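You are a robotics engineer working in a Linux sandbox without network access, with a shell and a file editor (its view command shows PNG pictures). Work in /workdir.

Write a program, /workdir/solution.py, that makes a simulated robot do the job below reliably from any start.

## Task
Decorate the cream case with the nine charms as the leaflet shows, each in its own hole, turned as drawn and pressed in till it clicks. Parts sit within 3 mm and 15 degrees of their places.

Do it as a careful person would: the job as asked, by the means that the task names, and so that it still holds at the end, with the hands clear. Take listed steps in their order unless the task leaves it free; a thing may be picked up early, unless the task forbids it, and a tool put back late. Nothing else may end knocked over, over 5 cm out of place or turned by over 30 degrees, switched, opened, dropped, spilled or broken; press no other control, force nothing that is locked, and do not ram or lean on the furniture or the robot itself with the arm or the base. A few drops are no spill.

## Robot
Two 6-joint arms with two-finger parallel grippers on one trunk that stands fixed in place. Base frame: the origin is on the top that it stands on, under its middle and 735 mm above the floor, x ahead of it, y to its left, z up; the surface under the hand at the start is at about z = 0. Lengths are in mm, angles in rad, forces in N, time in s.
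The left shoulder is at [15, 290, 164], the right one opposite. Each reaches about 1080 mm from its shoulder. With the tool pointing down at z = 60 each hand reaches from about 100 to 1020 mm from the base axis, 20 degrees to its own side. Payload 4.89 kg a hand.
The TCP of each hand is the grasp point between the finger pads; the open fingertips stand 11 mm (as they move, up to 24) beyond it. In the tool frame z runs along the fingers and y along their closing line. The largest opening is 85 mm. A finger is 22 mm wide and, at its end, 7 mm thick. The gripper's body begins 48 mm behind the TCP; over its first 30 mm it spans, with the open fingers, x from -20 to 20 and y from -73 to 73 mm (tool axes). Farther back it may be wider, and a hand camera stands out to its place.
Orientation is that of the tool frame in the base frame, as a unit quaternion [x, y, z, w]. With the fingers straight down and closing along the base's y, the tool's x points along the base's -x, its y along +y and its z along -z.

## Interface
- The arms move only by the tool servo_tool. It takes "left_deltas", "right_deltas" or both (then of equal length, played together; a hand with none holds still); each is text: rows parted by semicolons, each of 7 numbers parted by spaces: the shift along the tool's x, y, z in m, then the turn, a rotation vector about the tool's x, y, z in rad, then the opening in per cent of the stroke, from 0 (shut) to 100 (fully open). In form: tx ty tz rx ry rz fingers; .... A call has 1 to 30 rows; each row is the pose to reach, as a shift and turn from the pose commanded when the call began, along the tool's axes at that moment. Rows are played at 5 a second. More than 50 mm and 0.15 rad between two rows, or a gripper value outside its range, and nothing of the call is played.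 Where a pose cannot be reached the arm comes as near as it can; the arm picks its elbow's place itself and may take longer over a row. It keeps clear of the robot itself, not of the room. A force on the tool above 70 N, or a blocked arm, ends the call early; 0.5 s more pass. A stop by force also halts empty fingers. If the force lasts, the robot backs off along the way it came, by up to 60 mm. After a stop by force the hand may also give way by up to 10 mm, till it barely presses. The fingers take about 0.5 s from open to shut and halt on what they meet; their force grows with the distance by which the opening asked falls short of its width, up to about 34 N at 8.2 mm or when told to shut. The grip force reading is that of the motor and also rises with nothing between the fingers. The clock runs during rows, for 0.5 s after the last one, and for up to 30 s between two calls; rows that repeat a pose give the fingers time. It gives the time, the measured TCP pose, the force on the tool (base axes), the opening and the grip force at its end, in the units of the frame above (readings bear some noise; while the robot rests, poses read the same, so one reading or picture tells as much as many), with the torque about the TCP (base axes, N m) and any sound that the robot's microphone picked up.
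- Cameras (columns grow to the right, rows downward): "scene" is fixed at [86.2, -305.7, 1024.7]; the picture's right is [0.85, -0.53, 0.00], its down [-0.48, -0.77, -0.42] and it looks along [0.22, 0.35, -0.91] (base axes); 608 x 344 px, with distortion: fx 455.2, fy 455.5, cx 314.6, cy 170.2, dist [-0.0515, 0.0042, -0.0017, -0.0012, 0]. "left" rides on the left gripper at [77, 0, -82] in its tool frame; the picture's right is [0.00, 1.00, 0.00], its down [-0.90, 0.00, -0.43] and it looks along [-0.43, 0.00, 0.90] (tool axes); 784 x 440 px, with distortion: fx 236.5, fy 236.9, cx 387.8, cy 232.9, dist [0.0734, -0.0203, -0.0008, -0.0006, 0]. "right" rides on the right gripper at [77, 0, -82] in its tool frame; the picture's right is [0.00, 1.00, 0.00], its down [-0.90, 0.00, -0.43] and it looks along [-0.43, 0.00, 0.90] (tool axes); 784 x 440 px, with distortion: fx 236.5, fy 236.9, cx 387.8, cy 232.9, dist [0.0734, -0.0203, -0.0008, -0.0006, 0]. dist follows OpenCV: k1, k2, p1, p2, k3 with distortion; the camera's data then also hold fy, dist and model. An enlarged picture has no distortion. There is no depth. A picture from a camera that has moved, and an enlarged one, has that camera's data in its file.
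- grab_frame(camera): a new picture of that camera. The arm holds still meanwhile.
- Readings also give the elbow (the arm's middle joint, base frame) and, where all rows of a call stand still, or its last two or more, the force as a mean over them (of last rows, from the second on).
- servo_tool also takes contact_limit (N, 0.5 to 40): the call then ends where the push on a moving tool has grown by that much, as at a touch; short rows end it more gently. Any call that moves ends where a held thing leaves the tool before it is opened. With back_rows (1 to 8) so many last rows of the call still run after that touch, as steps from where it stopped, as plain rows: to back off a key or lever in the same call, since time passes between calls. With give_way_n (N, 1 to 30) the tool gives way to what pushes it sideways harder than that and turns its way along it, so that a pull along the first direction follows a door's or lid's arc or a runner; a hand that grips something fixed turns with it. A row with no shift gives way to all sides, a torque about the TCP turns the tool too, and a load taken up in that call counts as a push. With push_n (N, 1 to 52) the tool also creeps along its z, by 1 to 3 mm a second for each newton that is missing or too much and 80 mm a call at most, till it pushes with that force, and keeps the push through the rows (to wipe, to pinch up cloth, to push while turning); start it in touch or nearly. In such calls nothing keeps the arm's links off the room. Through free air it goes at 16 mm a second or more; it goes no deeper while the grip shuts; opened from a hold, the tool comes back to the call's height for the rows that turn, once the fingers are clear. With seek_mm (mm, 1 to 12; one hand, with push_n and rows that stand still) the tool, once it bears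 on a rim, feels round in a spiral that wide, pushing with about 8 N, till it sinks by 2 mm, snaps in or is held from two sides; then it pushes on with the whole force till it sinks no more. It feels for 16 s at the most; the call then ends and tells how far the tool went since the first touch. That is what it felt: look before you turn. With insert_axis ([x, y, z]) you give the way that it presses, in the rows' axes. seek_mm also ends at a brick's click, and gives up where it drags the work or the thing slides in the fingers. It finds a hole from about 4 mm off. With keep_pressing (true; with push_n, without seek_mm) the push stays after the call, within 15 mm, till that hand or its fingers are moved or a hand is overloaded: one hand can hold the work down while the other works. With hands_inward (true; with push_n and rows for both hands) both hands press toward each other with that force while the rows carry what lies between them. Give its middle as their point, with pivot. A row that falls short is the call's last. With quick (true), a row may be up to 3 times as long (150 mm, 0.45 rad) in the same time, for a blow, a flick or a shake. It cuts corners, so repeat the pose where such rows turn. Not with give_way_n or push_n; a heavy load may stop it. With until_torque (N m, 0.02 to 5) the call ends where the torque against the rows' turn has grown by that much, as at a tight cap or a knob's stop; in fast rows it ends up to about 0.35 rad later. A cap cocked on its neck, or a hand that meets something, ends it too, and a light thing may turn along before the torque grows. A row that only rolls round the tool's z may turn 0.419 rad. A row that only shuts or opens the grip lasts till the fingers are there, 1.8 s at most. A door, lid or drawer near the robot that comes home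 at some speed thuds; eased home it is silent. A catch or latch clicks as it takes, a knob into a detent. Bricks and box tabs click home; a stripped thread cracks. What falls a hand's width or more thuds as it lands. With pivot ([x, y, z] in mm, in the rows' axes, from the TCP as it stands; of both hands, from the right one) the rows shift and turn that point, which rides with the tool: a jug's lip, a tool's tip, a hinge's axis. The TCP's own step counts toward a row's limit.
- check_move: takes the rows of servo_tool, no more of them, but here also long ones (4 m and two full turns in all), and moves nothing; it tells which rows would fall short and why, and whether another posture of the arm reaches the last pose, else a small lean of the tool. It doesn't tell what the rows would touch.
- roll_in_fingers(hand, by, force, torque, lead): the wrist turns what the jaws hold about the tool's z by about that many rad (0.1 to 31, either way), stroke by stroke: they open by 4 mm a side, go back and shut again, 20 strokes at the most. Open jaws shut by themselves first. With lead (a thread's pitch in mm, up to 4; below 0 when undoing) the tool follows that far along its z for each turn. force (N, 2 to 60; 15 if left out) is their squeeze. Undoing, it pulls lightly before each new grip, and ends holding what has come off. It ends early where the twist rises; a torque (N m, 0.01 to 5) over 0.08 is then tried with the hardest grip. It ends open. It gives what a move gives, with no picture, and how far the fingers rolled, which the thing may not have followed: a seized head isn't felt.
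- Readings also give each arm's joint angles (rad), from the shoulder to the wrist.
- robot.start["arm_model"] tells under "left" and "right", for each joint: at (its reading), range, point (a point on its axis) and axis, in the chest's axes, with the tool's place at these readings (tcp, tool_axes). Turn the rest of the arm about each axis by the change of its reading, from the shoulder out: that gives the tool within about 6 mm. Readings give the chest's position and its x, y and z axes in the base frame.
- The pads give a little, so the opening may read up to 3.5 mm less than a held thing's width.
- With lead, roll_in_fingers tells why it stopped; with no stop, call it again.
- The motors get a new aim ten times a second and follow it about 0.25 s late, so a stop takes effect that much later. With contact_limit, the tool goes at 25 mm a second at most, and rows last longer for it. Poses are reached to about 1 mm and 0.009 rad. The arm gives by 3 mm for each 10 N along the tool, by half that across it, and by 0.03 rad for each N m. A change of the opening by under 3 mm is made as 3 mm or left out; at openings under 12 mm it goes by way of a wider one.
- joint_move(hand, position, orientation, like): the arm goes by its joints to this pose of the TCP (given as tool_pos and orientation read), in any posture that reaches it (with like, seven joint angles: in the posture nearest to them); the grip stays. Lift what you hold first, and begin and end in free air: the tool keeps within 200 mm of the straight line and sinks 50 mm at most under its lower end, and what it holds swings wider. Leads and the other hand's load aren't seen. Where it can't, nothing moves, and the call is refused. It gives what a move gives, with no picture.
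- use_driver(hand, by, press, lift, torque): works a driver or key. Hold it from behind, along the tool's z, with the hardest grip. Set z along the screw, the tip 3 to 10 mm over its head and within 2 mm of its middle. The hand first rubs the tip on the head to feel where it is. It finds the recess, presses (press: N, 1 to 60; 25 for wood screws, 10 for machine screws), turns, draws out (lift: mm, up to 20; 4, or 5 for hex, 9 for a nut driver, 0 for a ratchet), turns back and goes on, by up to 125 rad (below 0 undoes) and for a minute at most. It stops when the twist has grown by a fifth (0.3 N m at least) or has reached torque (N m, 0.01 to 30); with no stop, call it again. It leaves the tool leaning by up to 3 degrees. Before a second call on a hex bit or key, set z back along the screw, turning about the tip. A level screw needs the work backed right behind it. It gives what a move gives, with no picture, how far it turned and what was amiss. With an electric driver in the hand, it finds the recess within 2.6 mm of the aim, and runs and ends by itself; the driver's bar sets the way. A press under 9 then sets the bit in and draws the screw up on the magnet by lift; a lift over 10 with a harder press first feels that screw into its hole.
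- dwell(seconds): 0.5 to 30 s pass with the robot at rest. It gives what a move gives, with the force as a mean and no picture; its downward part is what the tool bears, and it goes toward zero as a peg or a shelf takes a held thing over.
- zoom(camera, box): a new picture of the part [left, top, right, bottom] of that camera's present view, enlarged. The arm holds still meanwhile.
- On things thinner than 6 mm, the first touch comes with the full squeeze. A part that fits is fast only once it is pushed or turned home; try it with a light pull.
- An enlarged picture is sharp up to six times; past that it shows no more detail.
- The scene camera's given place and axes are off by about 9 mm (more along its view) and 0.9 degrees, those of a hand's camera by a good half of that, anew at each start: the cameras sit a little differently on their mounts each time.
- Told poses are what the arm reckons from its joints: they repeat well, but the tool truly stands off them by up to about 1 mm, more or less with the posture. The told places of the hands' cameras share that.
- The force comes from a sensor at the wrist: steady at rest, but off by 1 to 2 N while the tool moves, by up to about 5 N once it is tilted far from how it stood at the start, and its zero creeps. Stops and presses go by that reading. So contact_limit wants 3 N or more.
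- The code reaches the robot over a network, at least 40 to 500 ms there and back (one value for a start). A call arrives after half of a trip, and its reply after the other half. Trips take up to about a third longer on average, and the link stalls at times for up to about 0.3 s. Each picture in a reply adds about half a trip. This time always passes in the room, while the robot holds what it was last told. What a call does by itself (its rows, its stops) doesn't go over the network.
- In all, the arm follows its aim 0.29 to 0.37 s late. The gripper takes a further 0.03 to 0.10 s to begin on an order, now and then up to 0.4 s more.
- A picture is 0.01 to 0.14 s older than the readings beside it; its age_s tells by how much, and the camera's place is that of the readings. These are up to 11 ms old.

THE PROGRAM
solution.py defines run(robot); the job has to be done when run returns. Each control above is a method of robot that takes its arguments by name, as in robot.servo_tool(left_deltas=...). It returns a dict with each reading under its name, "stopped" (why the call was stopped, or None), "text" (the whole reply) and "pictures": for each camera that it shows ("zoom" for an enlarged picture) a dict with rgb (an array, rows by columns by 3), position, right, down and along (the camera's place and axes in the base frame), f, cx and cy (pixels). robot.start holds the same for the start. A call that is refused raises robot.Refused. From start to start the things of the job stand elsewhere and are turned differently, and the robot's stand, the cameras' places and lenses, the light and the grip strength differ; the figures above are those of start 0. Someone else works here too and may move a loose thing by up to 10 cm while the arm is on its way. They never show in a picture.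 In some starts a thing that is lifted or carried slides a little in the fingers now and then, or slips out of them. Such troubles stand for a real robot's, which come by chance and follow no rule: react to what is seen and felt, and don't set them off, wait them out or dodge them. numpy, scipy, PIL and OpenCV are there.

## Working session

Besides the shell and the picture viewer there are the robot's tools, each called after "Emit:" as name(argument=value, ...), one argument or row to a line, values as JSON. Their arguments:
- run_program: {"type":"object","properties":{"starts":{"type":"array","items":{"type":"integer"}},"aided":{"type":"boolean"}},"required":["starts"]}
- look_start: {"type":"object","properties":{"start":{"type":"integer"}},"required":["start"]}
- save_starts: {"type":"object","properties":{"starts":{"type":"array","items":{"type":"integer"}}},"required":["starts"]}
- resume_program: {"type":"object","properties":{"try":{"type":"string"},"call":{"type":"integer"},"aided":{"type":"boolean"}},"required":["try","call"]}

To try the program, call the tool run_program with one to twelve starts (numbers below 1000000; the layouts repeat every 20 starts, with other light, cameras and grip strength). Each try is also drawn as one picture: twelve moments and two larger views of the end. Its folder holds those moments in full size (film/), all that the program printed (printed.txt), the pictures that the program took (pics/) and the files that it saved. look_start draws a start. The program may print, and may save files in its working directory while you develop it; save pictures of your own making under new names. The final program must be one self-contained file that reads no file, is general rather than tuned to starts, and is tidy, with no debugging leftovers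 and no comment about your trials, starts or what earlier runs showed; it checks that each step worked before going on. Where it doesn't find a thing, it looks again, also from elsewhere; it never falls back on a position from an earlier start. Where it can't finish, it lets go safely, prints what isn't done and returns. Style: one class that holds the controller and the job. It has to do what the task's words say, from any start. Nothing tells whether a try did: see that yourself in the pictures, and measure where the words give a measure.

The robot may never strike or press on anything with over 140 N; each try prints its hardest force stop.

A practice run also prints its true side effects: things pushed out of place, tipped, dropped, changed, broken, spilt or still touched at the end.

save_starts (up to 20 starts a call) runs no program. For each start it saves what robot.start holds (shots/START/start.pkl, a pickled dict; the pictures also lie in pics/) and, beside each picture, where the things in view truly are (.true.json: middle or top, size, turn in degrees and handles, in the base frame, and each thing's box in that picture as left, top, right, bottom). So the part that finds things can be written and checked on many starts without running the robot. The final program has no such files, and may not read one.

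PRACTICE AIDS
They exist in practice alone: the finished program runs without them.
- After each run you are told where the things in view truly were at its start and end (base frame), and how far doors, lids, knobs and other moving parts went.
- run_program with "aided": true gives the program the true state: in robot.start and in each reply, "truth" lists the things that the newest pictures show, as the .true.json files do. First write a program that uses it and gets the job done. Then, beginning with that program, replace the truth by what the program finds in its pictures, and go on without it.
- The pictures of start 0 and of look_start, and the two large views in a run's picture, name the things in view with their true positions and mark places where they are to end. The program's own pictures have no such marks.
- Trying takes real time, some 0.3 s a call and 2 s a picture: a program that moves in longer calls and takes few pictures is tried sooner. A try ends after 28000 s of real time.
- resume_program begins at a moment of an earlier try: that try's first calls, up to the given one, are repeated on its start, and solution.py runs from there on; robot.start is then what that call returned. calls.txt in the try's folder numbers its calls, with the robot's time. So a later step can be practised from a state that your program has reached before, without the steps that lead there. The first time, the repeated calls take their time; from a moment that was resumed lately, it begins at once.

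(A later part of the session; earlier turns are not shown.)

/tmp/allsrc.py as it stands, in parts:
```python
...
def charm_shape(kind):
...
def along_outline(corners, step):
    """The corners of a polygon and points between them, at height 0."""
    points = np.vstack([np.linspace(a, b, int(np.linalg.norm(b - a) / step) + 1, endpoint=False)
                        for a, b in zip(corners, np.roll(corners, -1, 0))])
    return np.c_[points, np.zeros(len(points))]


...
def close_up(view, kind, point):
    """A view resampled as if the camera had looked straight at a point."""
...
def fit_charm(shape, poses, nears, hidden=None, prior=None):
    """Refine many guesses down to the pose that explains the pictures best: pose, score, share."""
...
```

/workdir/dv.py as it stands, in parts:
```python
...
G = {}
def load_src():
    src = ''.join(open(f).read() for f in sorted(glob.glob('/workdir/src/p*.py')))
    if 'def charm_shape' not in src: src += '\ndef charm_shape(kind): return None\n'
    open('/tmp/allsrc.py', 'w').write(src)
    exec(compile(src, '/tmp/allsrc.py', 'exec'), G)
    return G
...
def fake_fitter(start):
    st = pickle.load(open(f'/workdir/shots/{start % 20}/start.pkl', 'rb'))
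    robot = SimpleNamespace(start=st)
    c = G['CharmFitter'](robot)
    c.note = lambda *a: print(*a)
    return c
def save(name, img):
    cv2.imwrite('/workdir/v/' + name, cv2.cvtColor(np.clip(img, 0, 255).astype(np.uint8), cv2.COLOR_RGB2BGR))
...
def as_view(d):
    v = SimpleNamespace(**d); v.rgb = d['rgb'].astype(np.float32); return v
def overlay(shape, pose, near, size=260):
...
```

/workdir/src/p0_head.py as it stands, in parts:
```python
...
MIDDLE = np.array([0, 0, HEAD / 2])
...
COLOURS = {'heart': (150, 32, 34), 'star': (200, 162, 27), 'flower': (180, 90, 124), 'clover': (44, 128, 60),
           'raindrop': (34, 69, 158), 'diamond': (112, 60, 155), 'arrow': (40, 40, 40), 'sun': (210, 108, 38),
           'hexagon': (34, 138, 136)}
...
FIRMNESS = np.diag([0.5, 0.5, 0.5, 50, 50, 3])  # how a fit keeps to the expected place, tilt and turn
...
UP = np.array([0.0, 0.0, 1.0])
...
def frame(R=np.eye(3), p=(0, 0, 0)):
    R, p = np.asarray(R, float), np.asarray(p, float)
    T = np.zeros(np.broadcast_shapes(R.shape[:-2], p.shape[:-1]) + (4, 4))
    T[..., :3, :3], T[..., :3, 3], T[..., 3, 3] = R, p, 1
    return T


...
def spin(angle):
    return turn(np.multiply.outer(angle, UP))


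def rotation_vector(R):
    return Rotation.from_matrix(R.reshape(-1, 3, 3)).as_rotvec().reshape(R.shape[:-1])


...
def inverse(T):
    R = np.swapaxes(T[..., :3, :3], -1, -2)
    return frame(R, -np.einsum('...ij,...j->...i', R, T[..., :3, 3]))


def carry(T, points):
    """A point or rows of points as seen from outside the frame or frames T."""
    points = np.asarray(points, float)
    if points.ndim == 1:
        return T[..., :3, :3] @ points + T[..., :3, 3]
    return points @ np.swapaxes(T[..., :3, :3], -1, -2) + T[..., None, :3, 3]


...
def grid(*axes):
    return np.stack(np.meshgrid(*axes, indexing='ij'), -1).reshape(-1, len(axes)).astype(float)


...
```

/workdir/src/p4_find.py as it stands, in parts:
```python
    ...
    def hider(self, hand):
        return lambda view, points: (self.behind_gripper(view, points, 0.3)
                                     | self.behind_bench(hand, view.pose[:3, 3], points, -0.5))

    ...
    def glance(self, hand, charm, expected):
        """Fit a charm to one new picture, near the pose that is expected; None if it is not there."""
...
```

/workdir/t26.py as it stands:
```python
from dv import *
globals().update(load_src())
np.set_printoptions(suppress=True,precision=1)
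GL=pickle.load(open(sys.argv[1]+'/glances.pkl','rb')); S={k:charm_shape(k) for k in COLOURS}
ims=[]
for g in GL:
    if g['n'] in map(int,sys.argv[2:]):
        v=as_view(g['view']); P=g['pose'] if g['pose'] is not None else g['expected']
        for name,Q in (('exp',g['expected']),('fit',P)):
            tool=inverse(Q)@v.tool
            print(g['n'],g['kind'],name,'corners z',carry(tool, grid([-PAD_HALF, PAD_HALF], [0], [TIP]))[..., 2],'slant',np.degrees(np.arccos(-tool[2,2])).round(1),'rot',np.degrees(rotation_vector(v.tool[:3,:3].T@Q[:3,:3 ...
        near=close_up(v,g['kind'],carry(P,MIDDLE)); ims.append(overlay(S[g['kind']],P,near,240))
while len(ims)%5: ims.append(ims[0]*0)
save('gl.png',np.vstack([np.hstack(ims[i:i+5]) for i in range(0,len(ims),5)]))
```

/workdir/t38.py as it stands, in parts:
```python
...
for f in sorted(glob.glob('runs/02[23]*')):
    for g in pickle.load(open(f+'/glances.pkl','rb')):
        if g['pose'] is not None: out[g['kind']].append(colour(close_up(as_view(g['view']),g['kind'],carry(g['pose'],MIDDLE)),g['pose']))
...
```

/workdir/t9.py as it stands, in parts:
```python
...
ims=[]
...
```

```bash
cd /workdir && python lg.py runs/024_* | cut -c1-300 | awk '!/^==/{c++} /^==/{c=0} c<9 || /END|Stopp/'; grep -n -A52 "ATTEMPT heart 0" runs/024_start11/log.txt | cut -c1-200
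```

```text
== runs/024_start11
148 star 0: t28 l HOLE w18.3 g3.3 l28 s0 r4.5 [172 False {} to go [-0.9 1. -3. ] F [0.2 0.5 0.7] op 0.0 row 9 (left hand): the held thing left the tool] => False it slipped out of the fingers
172 star 1: S S t91 l st90 w18.2 g0.7 l30 s120 r0.9 [218 False {} to go [-0.2 -0.6 0.5] F [1. 0.1 0.1] op 19.2 row 2 (left hand): the held thing left the tool] => False
283 heart 0: t29 r HOLE w17.7 g1.0 l10 s20 r2.1 => False
316 heart 1: t0 l HOLE w15.6 g5.0 l0 s0 r2.6 [342 False {'contact_limit': 6} to go [-0. 0.3 -3.4] F [ 0. -0.1 0.8] op 15.6 row 2 (left hand): CONTACT] MISS [347 False {'contact_limit': 6} to go [-0.4 0.4 -3.4] F [ 0.3 -0.1 1.3] op 15.6 row 2 (left hand): CONTACT] MISS [352 False {'contact_limit': 6}
370 heart 2: t8 l HOLE w15.6 g5.0 l8 s0 r9.0 [395 False {'contact_limit': 6} to go [ 0.4 0.4 -3.3] F [0.3 0.5 1.3] op 15.6 row 2 (left hand): CONTACT] MISS [400 False {'contact_limit': 6} to go [-0. 0. -3.4] F [0. 0.3 1.5] op 15.6 row 2 (left hand): CONTACT] MISS [405 False {'contact_limit': 6} to g
423 heart 3: t1 l HOLE w16.2 g5.0 l1 s0 r9.0 [448 False {'contact_limit': 6} to go [ 0.1 -0.4 -3.7] F [0. 0.3 1. ] op 16.0 row 2 (left hand): CONTACT] MISS [453 False {'contact_limit': 6} to go [ 0.3 -0.1 -3.6] F [0.7 0.3 1. ] op 16.0 row 2 (left hand): CONTACT] MISS [458 False {'contact_limit': 6} 
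476 heart 4: t8 l HOLE w15.6 g5.0 l8 s0 r9.0 [502 False {'contact_limit': 6} to go [ 0.7 -0.3 -3.6] F [0. 0.2 1.2] op 15.6 row 2 (left hand): CONTACT] MISS [507 False {'contact_limit': 6} to go [ 0.9 0.4 -3.3] F [-0.2 0.1 0.6] op 15.6 row 2 (left hand): CONTACT] MISS [512 False {'contact_limit': 6} 
530 heart 5: t0 l HOLE w15.6 g5.0 l0 s0 r9.0 [551 False {} to go [ 92.1 -131.7 -9.3] F [-0.3 0.5 0. ] op 0.0 row 4 (left hand): the held thing left the tool] => False it slipped out of the fingers
Stopped: the heart charm cannot be put in: the fingers met something on their way to it.
END done 2 tries 24 cpu 125
== runs/024_start15
90 flower 0: t1 r HOLE w16.3 g5.0 l1 s0 r5.9 NOCLICK MISS PRESS [124 False {'contact_limit': 5} to go [-0.3 0.3 -1.2] F [0.2 0. 0.7] op 0.0 row 6 (right hand): CONTACT] => True
130 star 0: t0 l HOLE w17.4 g5.0 l0 s0 r6.3 NOCLICK MISS PRESS [168 False {'contact_limit': 5} to go [-0.6 0.6 -1.3] F [0.6 0.9 0.9] op 0.0 row 6 (left hand): CONTACT] => True
174 heart 0: [176 False {} to go [ 2.8 -0.4 2. ] F [ 0.7 0.1 -0.1] op 26.0] t90 r st50 w16.7 g2.6 l19 s90 r0.2 gap1.0 [196 False {} to go [-0.6 0.1 -0.6] F [-0.7 -0.8 0.8] op 16.4 row 2 (right hand): the held thing left the tool] => False
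204 heart 1: t30 r HOLE w17.9 g1.8 l20 s10 r2.7 => True
270 raindrop 0: t0 r HOLE w14.5 g3.8 l0 s0 r7.0 SEEK NOCLICK MISS PRESS [308 False {'contact_limit': 5} to go [ 0.1 -0.2 -1.5] F [ 0.2 -0.1 0.5] op 0.0 row 6 (right hand): CONTACT] => True
314 clover 0: t0 l HOLE w15.6 g4.7 l0 s0 r4.2 SEEK NOCLICK MISS PRESS [352 False {'contact_limit': 5} to go [-0.7 0. -1.5] F [0.6 0.5 1.3] op 0.0 row 6 (left hand): CONTACT] => True
358 hexagon 0: t2 l HOLE w15.3 g5.0 l2 s0 r5.5 NOCLICK MISS PRESS [392 False {'contact_limit': 5} to go [-0.6 0.3 -1.4] F [0. 0.7 1.1] op 0.0 row 6 (left hand): CONTACT] => True
All nine charms are pressed in.
END done 9 tries 10 cpu 49
== runs/024_start16
154 heart 0: t30 r HOLE w17.7 g1.0 l11 s20 r1.9 SLID(0.9,39) SEEK MISS [187 False {} to go [0.3 0.2 1.3] F [-0.3 0.1 1. ] op 0.0 row 2 (right hand): the held thing left the tool] GNONE => False it is not to be seen between the fingers
340 clover 1: t90 l st50 w8.0 g4.8 l15 s90 r9.0 [361 False {} to go [ 17.6 15.2 -19.6] F [-0.1 -0.1 -0.5] op 0.0 row 5 (left hand): the held thing left the tool] => False it slipped out of the fingers
445 hexagon 0: t2 r HOLE w17.6 g3.7 l20 s20 r4.9 SLID(0.5,26) => True
All nine charms are pressed in.
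END done 9 tries 13 cpu 55
== runs/024_start17
132 star 0: t30 r HOLE w18.2 g0.4 l21 s50 r0.6 gap1.5 => True
255 raindrop 0: t1 r HOLE w18.8 g4.3 l1 s0 r6.5 SEEK snap => True
288 clover 0: t2 l HOLE w15.6 g4.1 l11 s10 r5.2 NOCLICK MISS PRESS => True
All nine charms are pressed in.
END done 9 tries 10 cpu 45
== runs/024_start18
153 heart 0: t29 r HOLE w17.9 g1.8 l19 s10 r2.7 => True
284 hexagon 0: t2 l HOLE w15.3 g5.0 l2 s0 r5.3 GNONE => False it has moved
300 hexagon 1: NOTFOUND S S t32 nb l HOLE w15.3 g1.8 l18 s20 r1.1 => True
All nine charms are pressed in.
END done 9 tries 10 cpu 50
== runs/024_start19
183 heart 0: t30 nb r HOLE w17.7 g1.2 l20 s10 r2.1 => True
225 diamond 0: t2 l HOLE w12.0 g5.0 l2 s0 r5.5 SEEK snap => True
290 clover 0: t56 l HOLE w15.6 g1.7 l6 s50 r1.6 => True
322 hexagon 0: t2 l HOLE w15.3 g4.8 l2 s0 r5.9 SEEK snap => True
351 sun 0: t0 l HOLE w17.4 g5.0 l0 s0 r6.1 SEEK snap => True
All nine charms are pressed in.
END done 9 tries 10 cpu 45
55:[283 288s] ATTEMPT heart 0
56-[294 301s]  examine heart [120. -60.  13.] True tilt 29 err [-0.7  0.1 -0.4] tilt -0.8 yaw 0.0
57-[297 305s]  approach right HOLE gap 2.4 w 17.7 grip 1.0 lean 10 slant 20 room 2.1
58-[300 308s]   glance free shift [-0.2 -0.  -0.1] turn 0.3 err [-0.6  0.2 -0.3] tilt -0.9 yaw -0.2
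59-[305 314s]   took 17.6
60-[308 318s]   glance held shift [0.4 0.1 0.3] turn 9.3 err [ 0.2  1.8 -0. ] tilt -1.4 yaw -14.9
61-[313 325s]   push True [0.2 0.8 0.2] [ 1.2  4.9 -2.1]
62-[313 325s]   enter True [0.2 0.8 0.2] [ 1.2  4.9 -2.1]
63-[316 328s]   glance free shift [-0.   0.5 -0. ] turn 15.2 err [-0.6 -0.4 -0.1] tilt 1.4 yaw 0.2
64-[316 328s] RESULT heart False 
65-[316 328s] ATTEMPT heart 1
66-[328 342s]  examine heart [33. 22. 36.] True tilt 0 err [-0.1 -0.4  0.2] tilt 0.4 yaw 0.7
67-[331 347s]  approach left HOLE gap 2.4 w 15.6 grip 5.0 lean 0 slant 0 room 2.6
68-[333 348s]   glance free shift [-0.2  0.2 -0.1] turn 0.6 err [-0.1 -0.1  0.3] tilt 0.3 yaw 0.7
69-[338 354s]   took 15.6
70-[340 355s]   glance held shift [0.2 0.  0.2] turn 0.5 err [0.  0.6 0.6] tilt 0.1 yaw -0.5
71-[342 358s]    play False {'contact_limit': 6} to go [-0.   0.3 -3.4] F [ 0.  -0.1  0.8] op 15.6  row 2 (left hand): CONTACT
72-[343 359s]    play False {'pressing': True, 'contact_limit': 8} to go [ -0.3   0.2 -10.9] F [-0.4  0.1  1.6] op 15.6  row 4 (left hand): CONTACT
73-[343 359s]   enter False [ 0.3 -0.2  9.9] [-0.4  0.1  1.6]
74-[345 360s]   glance held shift [0. 0. 0.] turn 0.1 err [ 0.3 -0.2  0.4] tilt -0.8 yaw 0.0
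75-[347 363s]    play False {'contact_limit': 6} to go [-0.4  0.4 -3.4] F [ 0.3 -0.1  1.3] op 15.6  row 2 (left hand): CONTACT
76-[348 364s]    play False {'pressing': True, 'contact_limit': 8} to go [ -0.4   0.3 -10.9] F [0.2 0.4 1.8] op 15.6  row 5 (left hand): CONTACT
77-[348 364s]   enter False [ 0.4 -0.3  9.9] [0.2 0.4 1.8]
78-[350 365s]   glance held shift [-0.  0.  0.] turn 0.2 err [ 0.3 -0.3 -0.2] tilt 0.2 yaw 0.2
79-[352 368s]    play False {'contact_limit': 6} to go [ 0.1 -0.7 -3.3] F [0.1 0.1 1. ] op 15.6  row 2 (left hand): CONTACT
80-[353 369s]    play False {'pressing': True, 'contact_limit': 8} to go [ -0.   -0.7 -10.8] F [-0.1 -0.1  1. ] op 15.6  row 4 (left hand): CONTACT
81-[353 369s]   enter False [0.  0.7 9.8] [-0.1 -0.1  1. ]
82-[355 370s]   glance held shift [-0.  0.  0.] turn 0.1 err [-0.1  0.5  0.3] tilt -0.5 yaw -0.3
83-[357 373s]    play False {'contact_limit': 6} to go [-1.1  0.5 -3.3] F [-0.1 -0.4  1. ] op 15.6  row 2 (left hand): CONTACT
84-[358 374s]    play False {'pressing': True, 'contact_limit': 8} to go [ -0.7   0.1 -10.8] F [ 0.  -0.7  1. ] op 15.6  row 4 (left hand): CONTACT
85-[358 374s]   enter False [ 0.7 -0.1  9.8] [ 0.  -0.7  1. ]
86-[360 375s]   glance held shift [0. 0. 0.] turn 0.1 err [ 0.1  0.  -0.2] tilt -0.7 yaw -0.1
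87-[362 378s]    play False {'contact_limit': 6} to go [ 0.5  0.2 -3.3] F [-0.1 -0.2  1.4] op 15.6  row 2 (left hand): CONTACT
88-[363 379s]    play False {'pressing': True, 'contact_limit': 8} to go [  0.4   0.2 -10.8] F [ 0.  -0.2  1.3] op 15.6  row 4 (left hand): CONTACT
89-[363 379s]   enter False [-0.4 -0.2  9.8] [ 0.  -0.2  1.3]
90-[367 383s]   lay
91-[368 385s]    play False {'contact_limit': 4} to go [ -0.2   0.4 -11.6] F [ 0.3 -0.2  1.2] op 15.6  row 4 (left hand): CONTACT
92-[370 387s] RESULT heart False its peg does not find the hole
93-[370 387s] ATTEMPT heart 2
94-[379 394s]  examine heart [-68. 168.  25.] True tilt 8 err [ 0.5 -0.2 -0.2] tilt -0.5 yaw -0.1
95-[383 403s]  approach left HOLE gap 2.4 w 15.6 grip 5.0 lean 8 slant 0 room 9.0
96-[385 405s]   glance free shift [-0.3  0.3 -0.2] turn 1.1 err [ 0.2 -0.5 -0.1] tilt 0.2 yaw -0.8
97-[390 411s]   took 15.6
98-[393 413s]   glance held shift [0.1 0.1 0. ] turn 0.6 err [-0.5  0.1  0.5] tilt -0.6 yaw -0.6
99-[395 416s]    play False {'contact_limit': 6} to go [ 0.4  0.4 -3.3] F [0.3 0.5 1.3] op 15.6  row 2 (left hand): CONTACT
100-[396 417s]    play False {'pressing': True, 'contact_limit': 8} to go [  0.5   0.2 -10.8] F [0.4 0.5 1.5] op 15.6  row 4 (left hand): CONTACT
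101-[396 417s]   enter False [-0.5 -0.2  9.8] [0.4 0.5 1.5]
102-[398 418s]   glance held shift [-0.  0. -0.] turn 0.5 err [0.1 0.3 0.2] tilt 0.3 yaw 0.3
103-[400 421s]    play False {'contact_limit': 6} to go [-0.   0.  -3.4] F [0.  0.3 1.5] op 15.6  row 2 (left hand): CONTACT
104-[401 422s]    play False {'pressing': True, 'contact_limit': 8} to go [ -0.2   0.1 -10.9] F [0.1 0.4 1.8] op 15.6  row 4 (left hand): CONTACT
105-[401 422s]   enter False [ 0.2 -0.1  9.9] [0.1 0.4 1.8]
106-[403 423s]   glance held shift [-0.  0. -0.] turn 0.4 err [-0.5 -0.   0.3] tilt 0.4 yaw -0.1
107-[405 426s]    play False {'contact_limit': 6} to go [-0.3  0.  -3.1] F [-0.2 -0.1  1. ] op 15.6  row 2 (left hand): CONTACT
```

```bash
cd /workdir && export OMP_NUM_THREADS=1 OPENBLAS_NUM_THREADS=1 && blk(){ awk -v a=$2 -v b=$3 '{n=substr($1,2)+0; if(n>=a&&n<=b) print}' runs/$1/log.txt | cut -c1-220; echo; }; blk 024_start15 104 130; blk 024_start16 170 190; python t26.py runs/024_start11 300 308 316
```

```text
[104 117s]   glance free shift [ 0.2 -0.   0.1] turn 0.5 err [-0.7 -0.2 -1.1] tilt 0.5 yaw -0.3
[109 124s]   took 16.4
[112 128s]   glance held shift [-0.2  0.  -0. ] turn 1.1 err [-0.4 -0.3 -1.1] tilt -1.9 yaw 1.4
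[118 137s]   push False [-0.2 -0.2 -1.1] [1.3 0.  1.3]
[118 137s]   enter False [-0.2 -0.2 -1.1] [1.3 0.  1.3]
[121 140s]   glance free shift [-0.  -0.1 -0. ] turn 1.4 err [ 0.3 -0.3 -2. ] tilt 0.3 yaw -0.3
[121 140s]   PRESS
[124 144s]    play False {'contact_limit': 5} to go [-0.3  0.3 -1.2] F [0.2 0.  0.7] op 0.0  row 6 (right hand): CONTACT
[126 147s]   push True [-0.4  0.4  0.1] [ 0.7 -0.6  1.7]
[130 151s]   glance free shift [0.1 0.3 0.1] turn 1.3 err [-0.8  0.1 -1.1] tilt 0.4 yaw -0.2
[130 151s] RESULT flower True 
[130 151s] ATTEMPT star 0

[171 205s]   glance free shift [0.  0.2 0. ] turn 0.7 err [ 0.1  0.3 -0.6] tilt -0.3 yaw 0.8
[176 212s]   took 17.6
[179 215s]   glance held shift [ 0.4 -0.8  0.2] turn 39.0 err [-1.6  1.7  0.1] tilt -7.6 yaw 0.1
[182 219s]   glance held shift [ 0.1 -0.4  0.1] turn 3.5 err [-0.7  1.1  0.5] tilt -5.8 yaw 4.1
[185 224s]    play False {'pressing': True, 'contact_limit': 8} to go [-0.8 -0.6 -3.8] F [-0.3  0.4  3.4] op 16.0  row 5 (right hand): CONTACT
[186 232s]   SEEK  
[186 232s]   enter False [-4.5  1.4  5.8] [-0.3 -0.1  3.3]
[187 233s]    play False {} to go [0.3 0.2 1.3] F [-0.3  0.1  1. ] op 0.0  row 2 (right hand): the held thing left the tool
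[188 233s]   glance NONE; expected err [-6.   2.2 14.8] tilt 1.8 yaw 41.5
[188 233s] RESULT heart False it is not to be seen between the fingers
[188 233s] ATTEMPT heart 1

300 heart exp corners z [21.4 29. ] slant 20.3 rot [ 0.  0. -0.] mid [-9.1 -0.1 43. ] 30
300 heart fit corners z [21.4 28.9] slant 20.1 rot [0.1 0.1 0.2] mid [-9.3 -0.1 42.9] 30
308 heart exp corners z [ 2.7 10.3] slant 20.3 rot [0. 0. 0.] mid [-9.6  0.6 22.9] 2
308 heart fit corners z [ 2.8 10.6] slant 20.9 rot [ 3.5 -0.6 -8.6] mid [-9.2  0.7 23.2] 2
316 heart exp corners z [22.3 30.2] slant 20.9 rot [-0.  0.  0.] mid [-9.6  0.4 43.9] 0
316 heart fit corners z [22.3 30.2] slant 21.0 rot [  4.1  -0.2 -14.6] mid [-9.7  0.9 43.9] 0
```

View /workdir/v/gl.png

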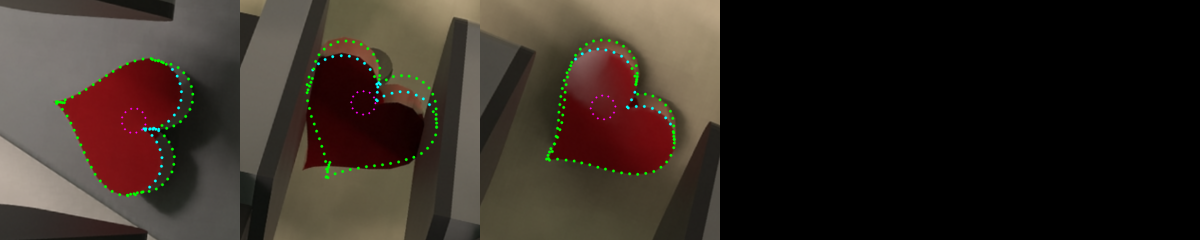

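```bash
cd /workdir && export OMP_NUM_THREADS=1 OPENBLAS_NUM_THREADS=1 && cat > t39.py <<'E'
from dv import *
globals().update(load_src())
np.set_printoptions(suppress=True,precision=1)
c=fake_fitter(0); h=c.hands['left']; ims=[]
for run,n in (('runs/024_start11',308),('runs/024_start16',179)):
    g=[g for g in pickle.load(open(run+'/glances.pkl','rb')) if g['n']==n][0]; v=as_view(g['view']); h.board=g['board']; sh=c.charms[g['kind']].shape
    ex=g['expected']; mid=carry(ex,MIDDLE); near=close_up(v,g['kind'],mid); axes=block_diag(np.eye(3),ex[:3,:3]); prior=ex,axes@FIRMNESS@axes.T
    i,j,yaw=grid([0,-1.5,1.5,-3,3],[0,-1.5,1.5,-3,3],np.arange(-.8,.81,.1)).T; R=ex[:3,:3]@spin(yaw)
    dense=frame(R,mid+np.c_[i,j]@near.pose[:3,:2].T-R@MIDDLE)
    for name,poses,pr in (('old',g['pose'][None],prior),('dense',dense,prior),('dense weak',dense,(ex,np.diag([.2,.2,.2,3,3,3])))):
        P,s,share=fit_charm(sh,poses,[near],c.hider(h),pr)
        print(name,round(s,1),round(share,2),np.degrees(rotation_vector(ex[:3,:3].T@P[:3,:3])),carry(P,MIDDLE)-mid,np.degrees(np.arctan2(P[1,0],P[0,0])).round(),g['truth'][0]['yaw'],g['truth'][0].get('tilt'))
        ims.append(overlay(sh,P,near,240))
    ims.append(cv2.resize(np.clip(near.likeness*200,0,255)[50:-50,50:-50,None].repeat(3,2),(240,240)))
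save('gl.png',np.vstack([np.hstack(ims[:4]),np.hstack(ims[4:])]))
E
python t39.py
```

```text
old 3.8 0.53 [-0.4  0.4  9.8] [ 0.3 -0.1 -0.1] -80.0 -66.0 2
dense 5.4 0.6 [-0.5  0.4  9.4] [ 0.4 -0.2 -0.1] -81.0 -66.0 2
dense weak 9.8 0.76 [-13.5   2.9   6.8] [-0.3  0.1  0.1] -84.0 -66.0 2
old 1.0 0.61 [ 0.2 -1.2 39. ] [-0.5 -0.7 -0.3] -51.0 -51.0 9
dense 1.0 0.61 [ 0.2 -1.2 39. ] [-0.5 -0.7 -0.3] -51.0 -51.0 9
dense weak 17.8 0.88 [-6.2 -9.2 35.3] [-0.5 -1.4 -0.4] -54.0 -51.0 9
```

View /workdir/v/gl.png

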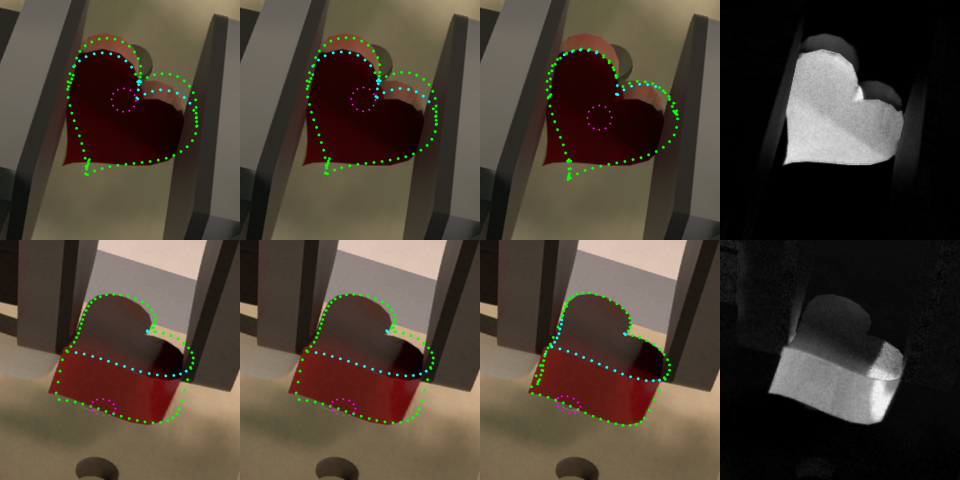

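```bash
cd /workdir && export OMP_NUM_THREADS=1 OPENBLAS_NUM_THREADS=1 && cat > t40.py <<'E'
from dv import *
globals().update(load_src())
np.set_printoptions(suppress=True,precision=1)
S={k:charm_shape(k) for k in COLOURS}; out=[]
for f in sorted(sum([glob.glob(a) for a in sys.argv[1:]],[])):
    last=None
    for g in pickle.load(open(f+'/glances.pkl','rb')):
        if g['holds'] and last is not None and not last['holds'] and g['truth'] and g['expected'][2,2]>0.5:
            sh=S[g['kind']]; ex=g['expected']; t=g['truth'][0]; p=360/sh.symmetry
            dy=(t['yaw']-np.degrees(np.arctan2(ex[1,0],ex[0,0]))+p/2)%p-p/2; dt=t.get('tilt',0)-np.degrees(np.arccos(min(ex[2,2],1)))
            tool=inverse(ex)@g['view']['tool']; y=tool[:3,1]; rim=along_outline(sh.outline,0.3); al=rim@y; ac=rim@np.cross(y,UP)
            to=ac[al>al.max()-.15],ac[al<al.min()+.15]; gap=max(max(a.min() for a in to)-min(a.max() for a in to),0)
            out.append((g['kind'],round(np.degrees(np.arctan2(abs(y[0]),abs(y[1])))),round(np.ptp(al),1),round(gap,1),round(np.degrees(np.arccos(last['expected'][2,2].clip(-1,1)))),round(dy),round(dt)))
        last=g
from collections import defaultdict
D=defaultdict(list)
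for k,d,w,gap,t0,dy,dt in out:
    if k in('heart','raindrop','arrow'): D[k,int(round(d/10)*10)].append((w,gap,f"{'t' if t0>15 else ''}{dy}/{dt}"))
    else: D[k,round(w*2)/2].append((w,gap,f"{'t' if t0>15 else ''}{dy}/{dt}"))
for k in sorted(D): print(k,'w',D[k][0][0],'gap',D[k][0][1],*[x[2] for x in D[k]])
E
python t40.py 'runs/018*' 'runs/02[1-4]*'
```

```text
('arrow', 0) w 17.8 gap 0.0 1/2 -1/0 0/4 t-1/-1 1/8 -1/2 0/8 2/2 0/3 0/2
('arrow', 10) w 18.3 gap 0.6 t-1/0 t0/0 t0/1
('arrow', 40) w 15.8 gap 0.0 3/0
('arrow', 50) w 15.9 gap 0.2 0/-1 t-1/1 0/4
('arrow', 60) w 15.9 gap 0 t0/-2 -1/3
('arrow', 90) w 17.8 gap 0.0 0/3 t0/4
('clover', 15.5) w 15.6 gap 0 t0/0 0/5 0/-1 0/2 -2/0 0/-1 t0/0 -1/8 -1/0 0/1 0/13 t-1/1 0/1 t0/1 -1/5 0/3 t0/1
('clover', 18.0) w 18.1 gap 0.6 t15/-1 t14/0
('clover', 18.5) w 18.4 gap 0 0/5
('diamond', 12.0) w 12.2 gap 0 0/0 t0/0 -1/1 -1/-1 -1/2 0/-2 t0/0 -1/-1 t1/-1 0/-1 0/-1 t0/0 0/2 -1/5 0/1 0/3 0/1 0/0 0/1 0/6 0/2
('diamond', 20.5) w 20.3 gap 0.1 -1/7
('flower', 16.5) w 16.4 gap 0 0/0 1/2 1/0 0/4 1/-1 0/2 0/2
('flower', 18.0) w 18.1 gap 0 t-17/0 t0/0 t-3/1 t-8/0 1/3 t-2/5 1/5 1/8 0/5 0/1 t2/5 0/3 0/5 0/5 t-2/4
('heart', 0) w 16.2 gap 0 0/0 0/0 0/1 -1/0 -1/0
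('heart', 20) w 17.0 gap 0 t0/0 t0/1 0/1
('heart', 30) w 16.8 gap 1.0 t0/1
('heart', 40) w 16.2 gap 3.0 t1/0
('heart', 50) w 15.7 gap 0 t-1/1 t0/0 0/0 0/1 0/0 0/-1 0/0 0/-1 1/0 0/0
('heart', 60) w 16.6 gap 2.0 -1/2
('heart', 70) w 17.3 gap 0.8 t-8/0 t6/3 t1/2
('heart', 80) w 17.7 gap 0 t0/1 t24/2 t39/9 t0/1
('heart', 90) w 17.9 gap 0 t0/-1 t-1/0 t-1/0 t0/2 t3/2 0/1 t0/0 t0/1 t0/0
('hexagon', 15.5) w 15.3 gap 0 0/4 -1/0 0/-1 -2/4 0/4 0/-1 1/3 0/5 -1/-1 0/3 1/5 0/3 -1/2 0/4 0/1 t0/1 0/0
('hexagon', 17.5) w 17.6 gap 0 t3/-1 1/2 t1/2 -28/3
('raindrop', 0) w 18.8 gap 0 1/9 0/-1 0/0 -1/-1 0/1
('raindrop', 10) w 18.6 gap 0 t0/-1 t1/-1 0/-1 t2/4 0/4 -1/5 1/1
('raindrop', 20) w 18.2 gap 1.8 t2/-1
('raindrop', 50) w 15.5 gap 2.0 t-1/1 t-4/1
('raindrop', 60) w 14.7 gap 0 2/1
('raindrop', 70) w 14.5 gap 0 0/2
('raindrop', 80) w 14.5 gap 0 1/1 0/1 -2/5
('raindrop', 90) w 14.5 gap 0 1/3 0/-1
('star', 17.5) w 17.4 gap 0.0 -1/4 t-3/1 1/5 -2/2 1/0 1/-1 0/1 0/5 0/5 0/4
('star', 18.0) w 18.2 gap 2.0 t4/-1 t-1/1
('star', 18.5) w 18.3 gap 1.2 t5/-1 t4/-1 t-4/1 0/0 3/6 t28/2 t-1/1 -2/5 t2/3 t-4/5 t-1/2 t-1/1 1/2
('sun', 17.5) w 17.4 gap 0 0/2 t5/-1 0/3 0/0 -1/7 0/1 t-5/-2 -1/-1 0/5 0/0 0/0 0/-1 -1/11 0/1 -1/1 0/1 1/1 -1/9 0/3 t3/3 0/1 0/1 0/0
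('sun', 18.0) w 18.0 gap 0.1 t0/2
```

```bash
cd /workdir && export OMP_NUM_THREADS=1 OPENBLAS_NUM_THREADS=1 && cat > t41.py <<'E'
from dv import *
globals().update(load_src())
from multiprocessing import Pool
np.set_printoptions(suppress=True,precision=2,linewidth=170)
c=fake_fitter(0); h=c.hands['left']; A=[]
for f in sorted(glob.glob('runs/02[34]*')):
    last=None
    for g in pickle.load(open(f+'/glances.pkl','rb')):
        g['run']=f; g['cat']='held' if g['holds'] else 'seat' if last is not None and last['holds'] and last['kind']==g['kind'] and abs(g['expected'][2,3]-32)<2 else ''; last=g
        if g['truth'] and g['cat'] and not ('24_start11' in f and g['n']>320): A.append(g)
F0=FIRMNESS.copy(); fc=G['fit_charm']; got=[]
def spy(*a): r=fc(*a); got.append(r); return r
G['fit_charm']=spy
def job(g):
    out=[]
    for K in (F0,F0/10):
        G['FIRMNESS']=K; v=as_view(g['view']); h.board=g['board']; h.measured=v.tool; c.zoom=lambda *a: v
        ch=c.charms[g['kind']]; c.glance(h,ch,g['expected']); p,s,share=got[-1]
        t=g['truth'][0]; lo,hi=ch.shape.outline.min(0),ch.shape.outline.max(0); best=None
        for k in range(ch.shape.symmetry):
            Q=p@frame(spin(k*2*np.pi/ch.shape.symmetry)); d=carry(Q,[*((lo+hi)/2),2.0])-t['centre']
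            dy=(np.degrees(np.arctan2(Q[1,0],Q[0,0]))-t['yaw']+180)%360-180
            if best is None or abs(dy)<abs(best[4]): best=[share,s,np.hypot(*d[:2]),np.degrees(np.arccos(np.clip(Q[2,2],-1,1)))-t.get('tilt',0),dy]
        out+=best
    return out
with Pool(2) as p: E=np.array(p.map(job,A))
for cat in ('held','seat'):
    m=np.array([g['cat']==cat for g in A]); print(cat,m.sum(),'share q',np.quantile(E[m,0],[0,.02,.05,.1,.25,.5]))
    for g,e in zip(A,E):
        if g['cat']==cat and (e[0]<0.8 or e[2]>2 or abs(e[3])>5 or abs(e[4])>4): print(g['run'][7:],g['n'],g['kind'],e[:5],e[5:])
E
time python t41.py
```

```text
held 100 share q [0.61 0.63 0.73 0.82 0.88 0.94]
3_start10 358 clover [ 0.89 13.59  0.8  -7.38 -4.76] [ 0.97 16.71  0.8  -2.87 -2.09]
3_start13 299 raindrop [ 0.87 16.95  0.71 -2.55 -4.39] [ 0.93 19.69  0.86 -0.91 -3.14]
3_start13 483 arrow [ 0.92 30.49  0.81 -6.08  1.03] [ 0.91 31.62  1.01 -3.85  0.56]
3_start14 123 flower [ 0.92 12.77  0.93 -6.77  2.62] [ 0.95 18.33  1.1  -3.59  1.3 ]
3_start14 312 clover [ 0.63  6.28  0.43 -0.81 -0.86] [ 0.66  8.14  0.58 -0.87  2.15]
3_start8 324 clover [  0.85  15.62   1.36 -12.36  -6.09] [ 0.89 22.36  1.61 -3.58 -1.36]
3_start9 408 sun [ 0.91 11.6   0.75 -8.2  -3.37] [ 0.94 16.98  0.8  -3.76 -1.87]
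4_start11 308 heart [  0.61   5.54   1.85  -1.38 -14.91] [ 0.96 14.84  0.45  0.23 -0.63]
4_start16 179 heart [ 0.61  0.87  2.33 -7.59  0.14] [ 0.92 23.97  1.35  0.14 -0.73]
4_start16 182 heart [ 0.82 17.57  1.24 -5.84  4.12] [ 0.93 27.1   0.8   0.16  0.56]
4_start16 271 diamond [ 0.93 20.47  0.59 -6.27  3.03] [ 0.95 26.51  0.66  1.13 -1.34]
4_start17 156 star [ 0.78 24.48  0.32 -0.94 -1.92] [ 0.77 24.44  0.23 -0.95 -2.36]
4_start17 312 clover [ 0.64  8.49  0.41 -4.55 -4.41] [ 0.78 10.05  0.47  0.29 -0.02]
4_start18 210 diamond [ 0.97 12.26  0.56 -5.42 -3.26] [ 0.99 18.17  0.62  0.46 -1.36]
4_start19 314 clover [ 0.74 11.6   0.7  -1.37  0.23] [ 0.79 16.35  1.03 10.83 -0.54]
4_start19 344 hexagon [ 0.78 12.67  1.36  0.88  0.32] [ 1.   20.07  1.18  4.07 -0.12]
4_start19 375 sun [ 0.63 15.59  0.48 -0.27 -0.07] [ 0.87 23.3   0.38  1.42 -1.35]
seat 96 share q [0.68 0.76 0.85 0.87 0.92 0.95]
3_start14 322 clover [ 0.78 27.06  0.22  0.62 -0.47] [ 0.97 29.37  0.03  1.37 -0.42]
4_start15 349 clover [ 0.74 20.51  0.39  1.65 -0.06] [ 0.75 24.01  0.43  2.3  -0.1 ]
4_start17 164 star [ 0.68 19.33  0.66  0.49 -2.3 ] [ 0.71 20.56  0.54  0.81 -2.39]
4_start19 322 clover [ 0.76 27.41  0.55  0.5  -0.23] [ 0.96 33.53  1.88 14.03  0.25]
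real	1m18.365s
user	2m23.735s
sys	0m3.610s
```

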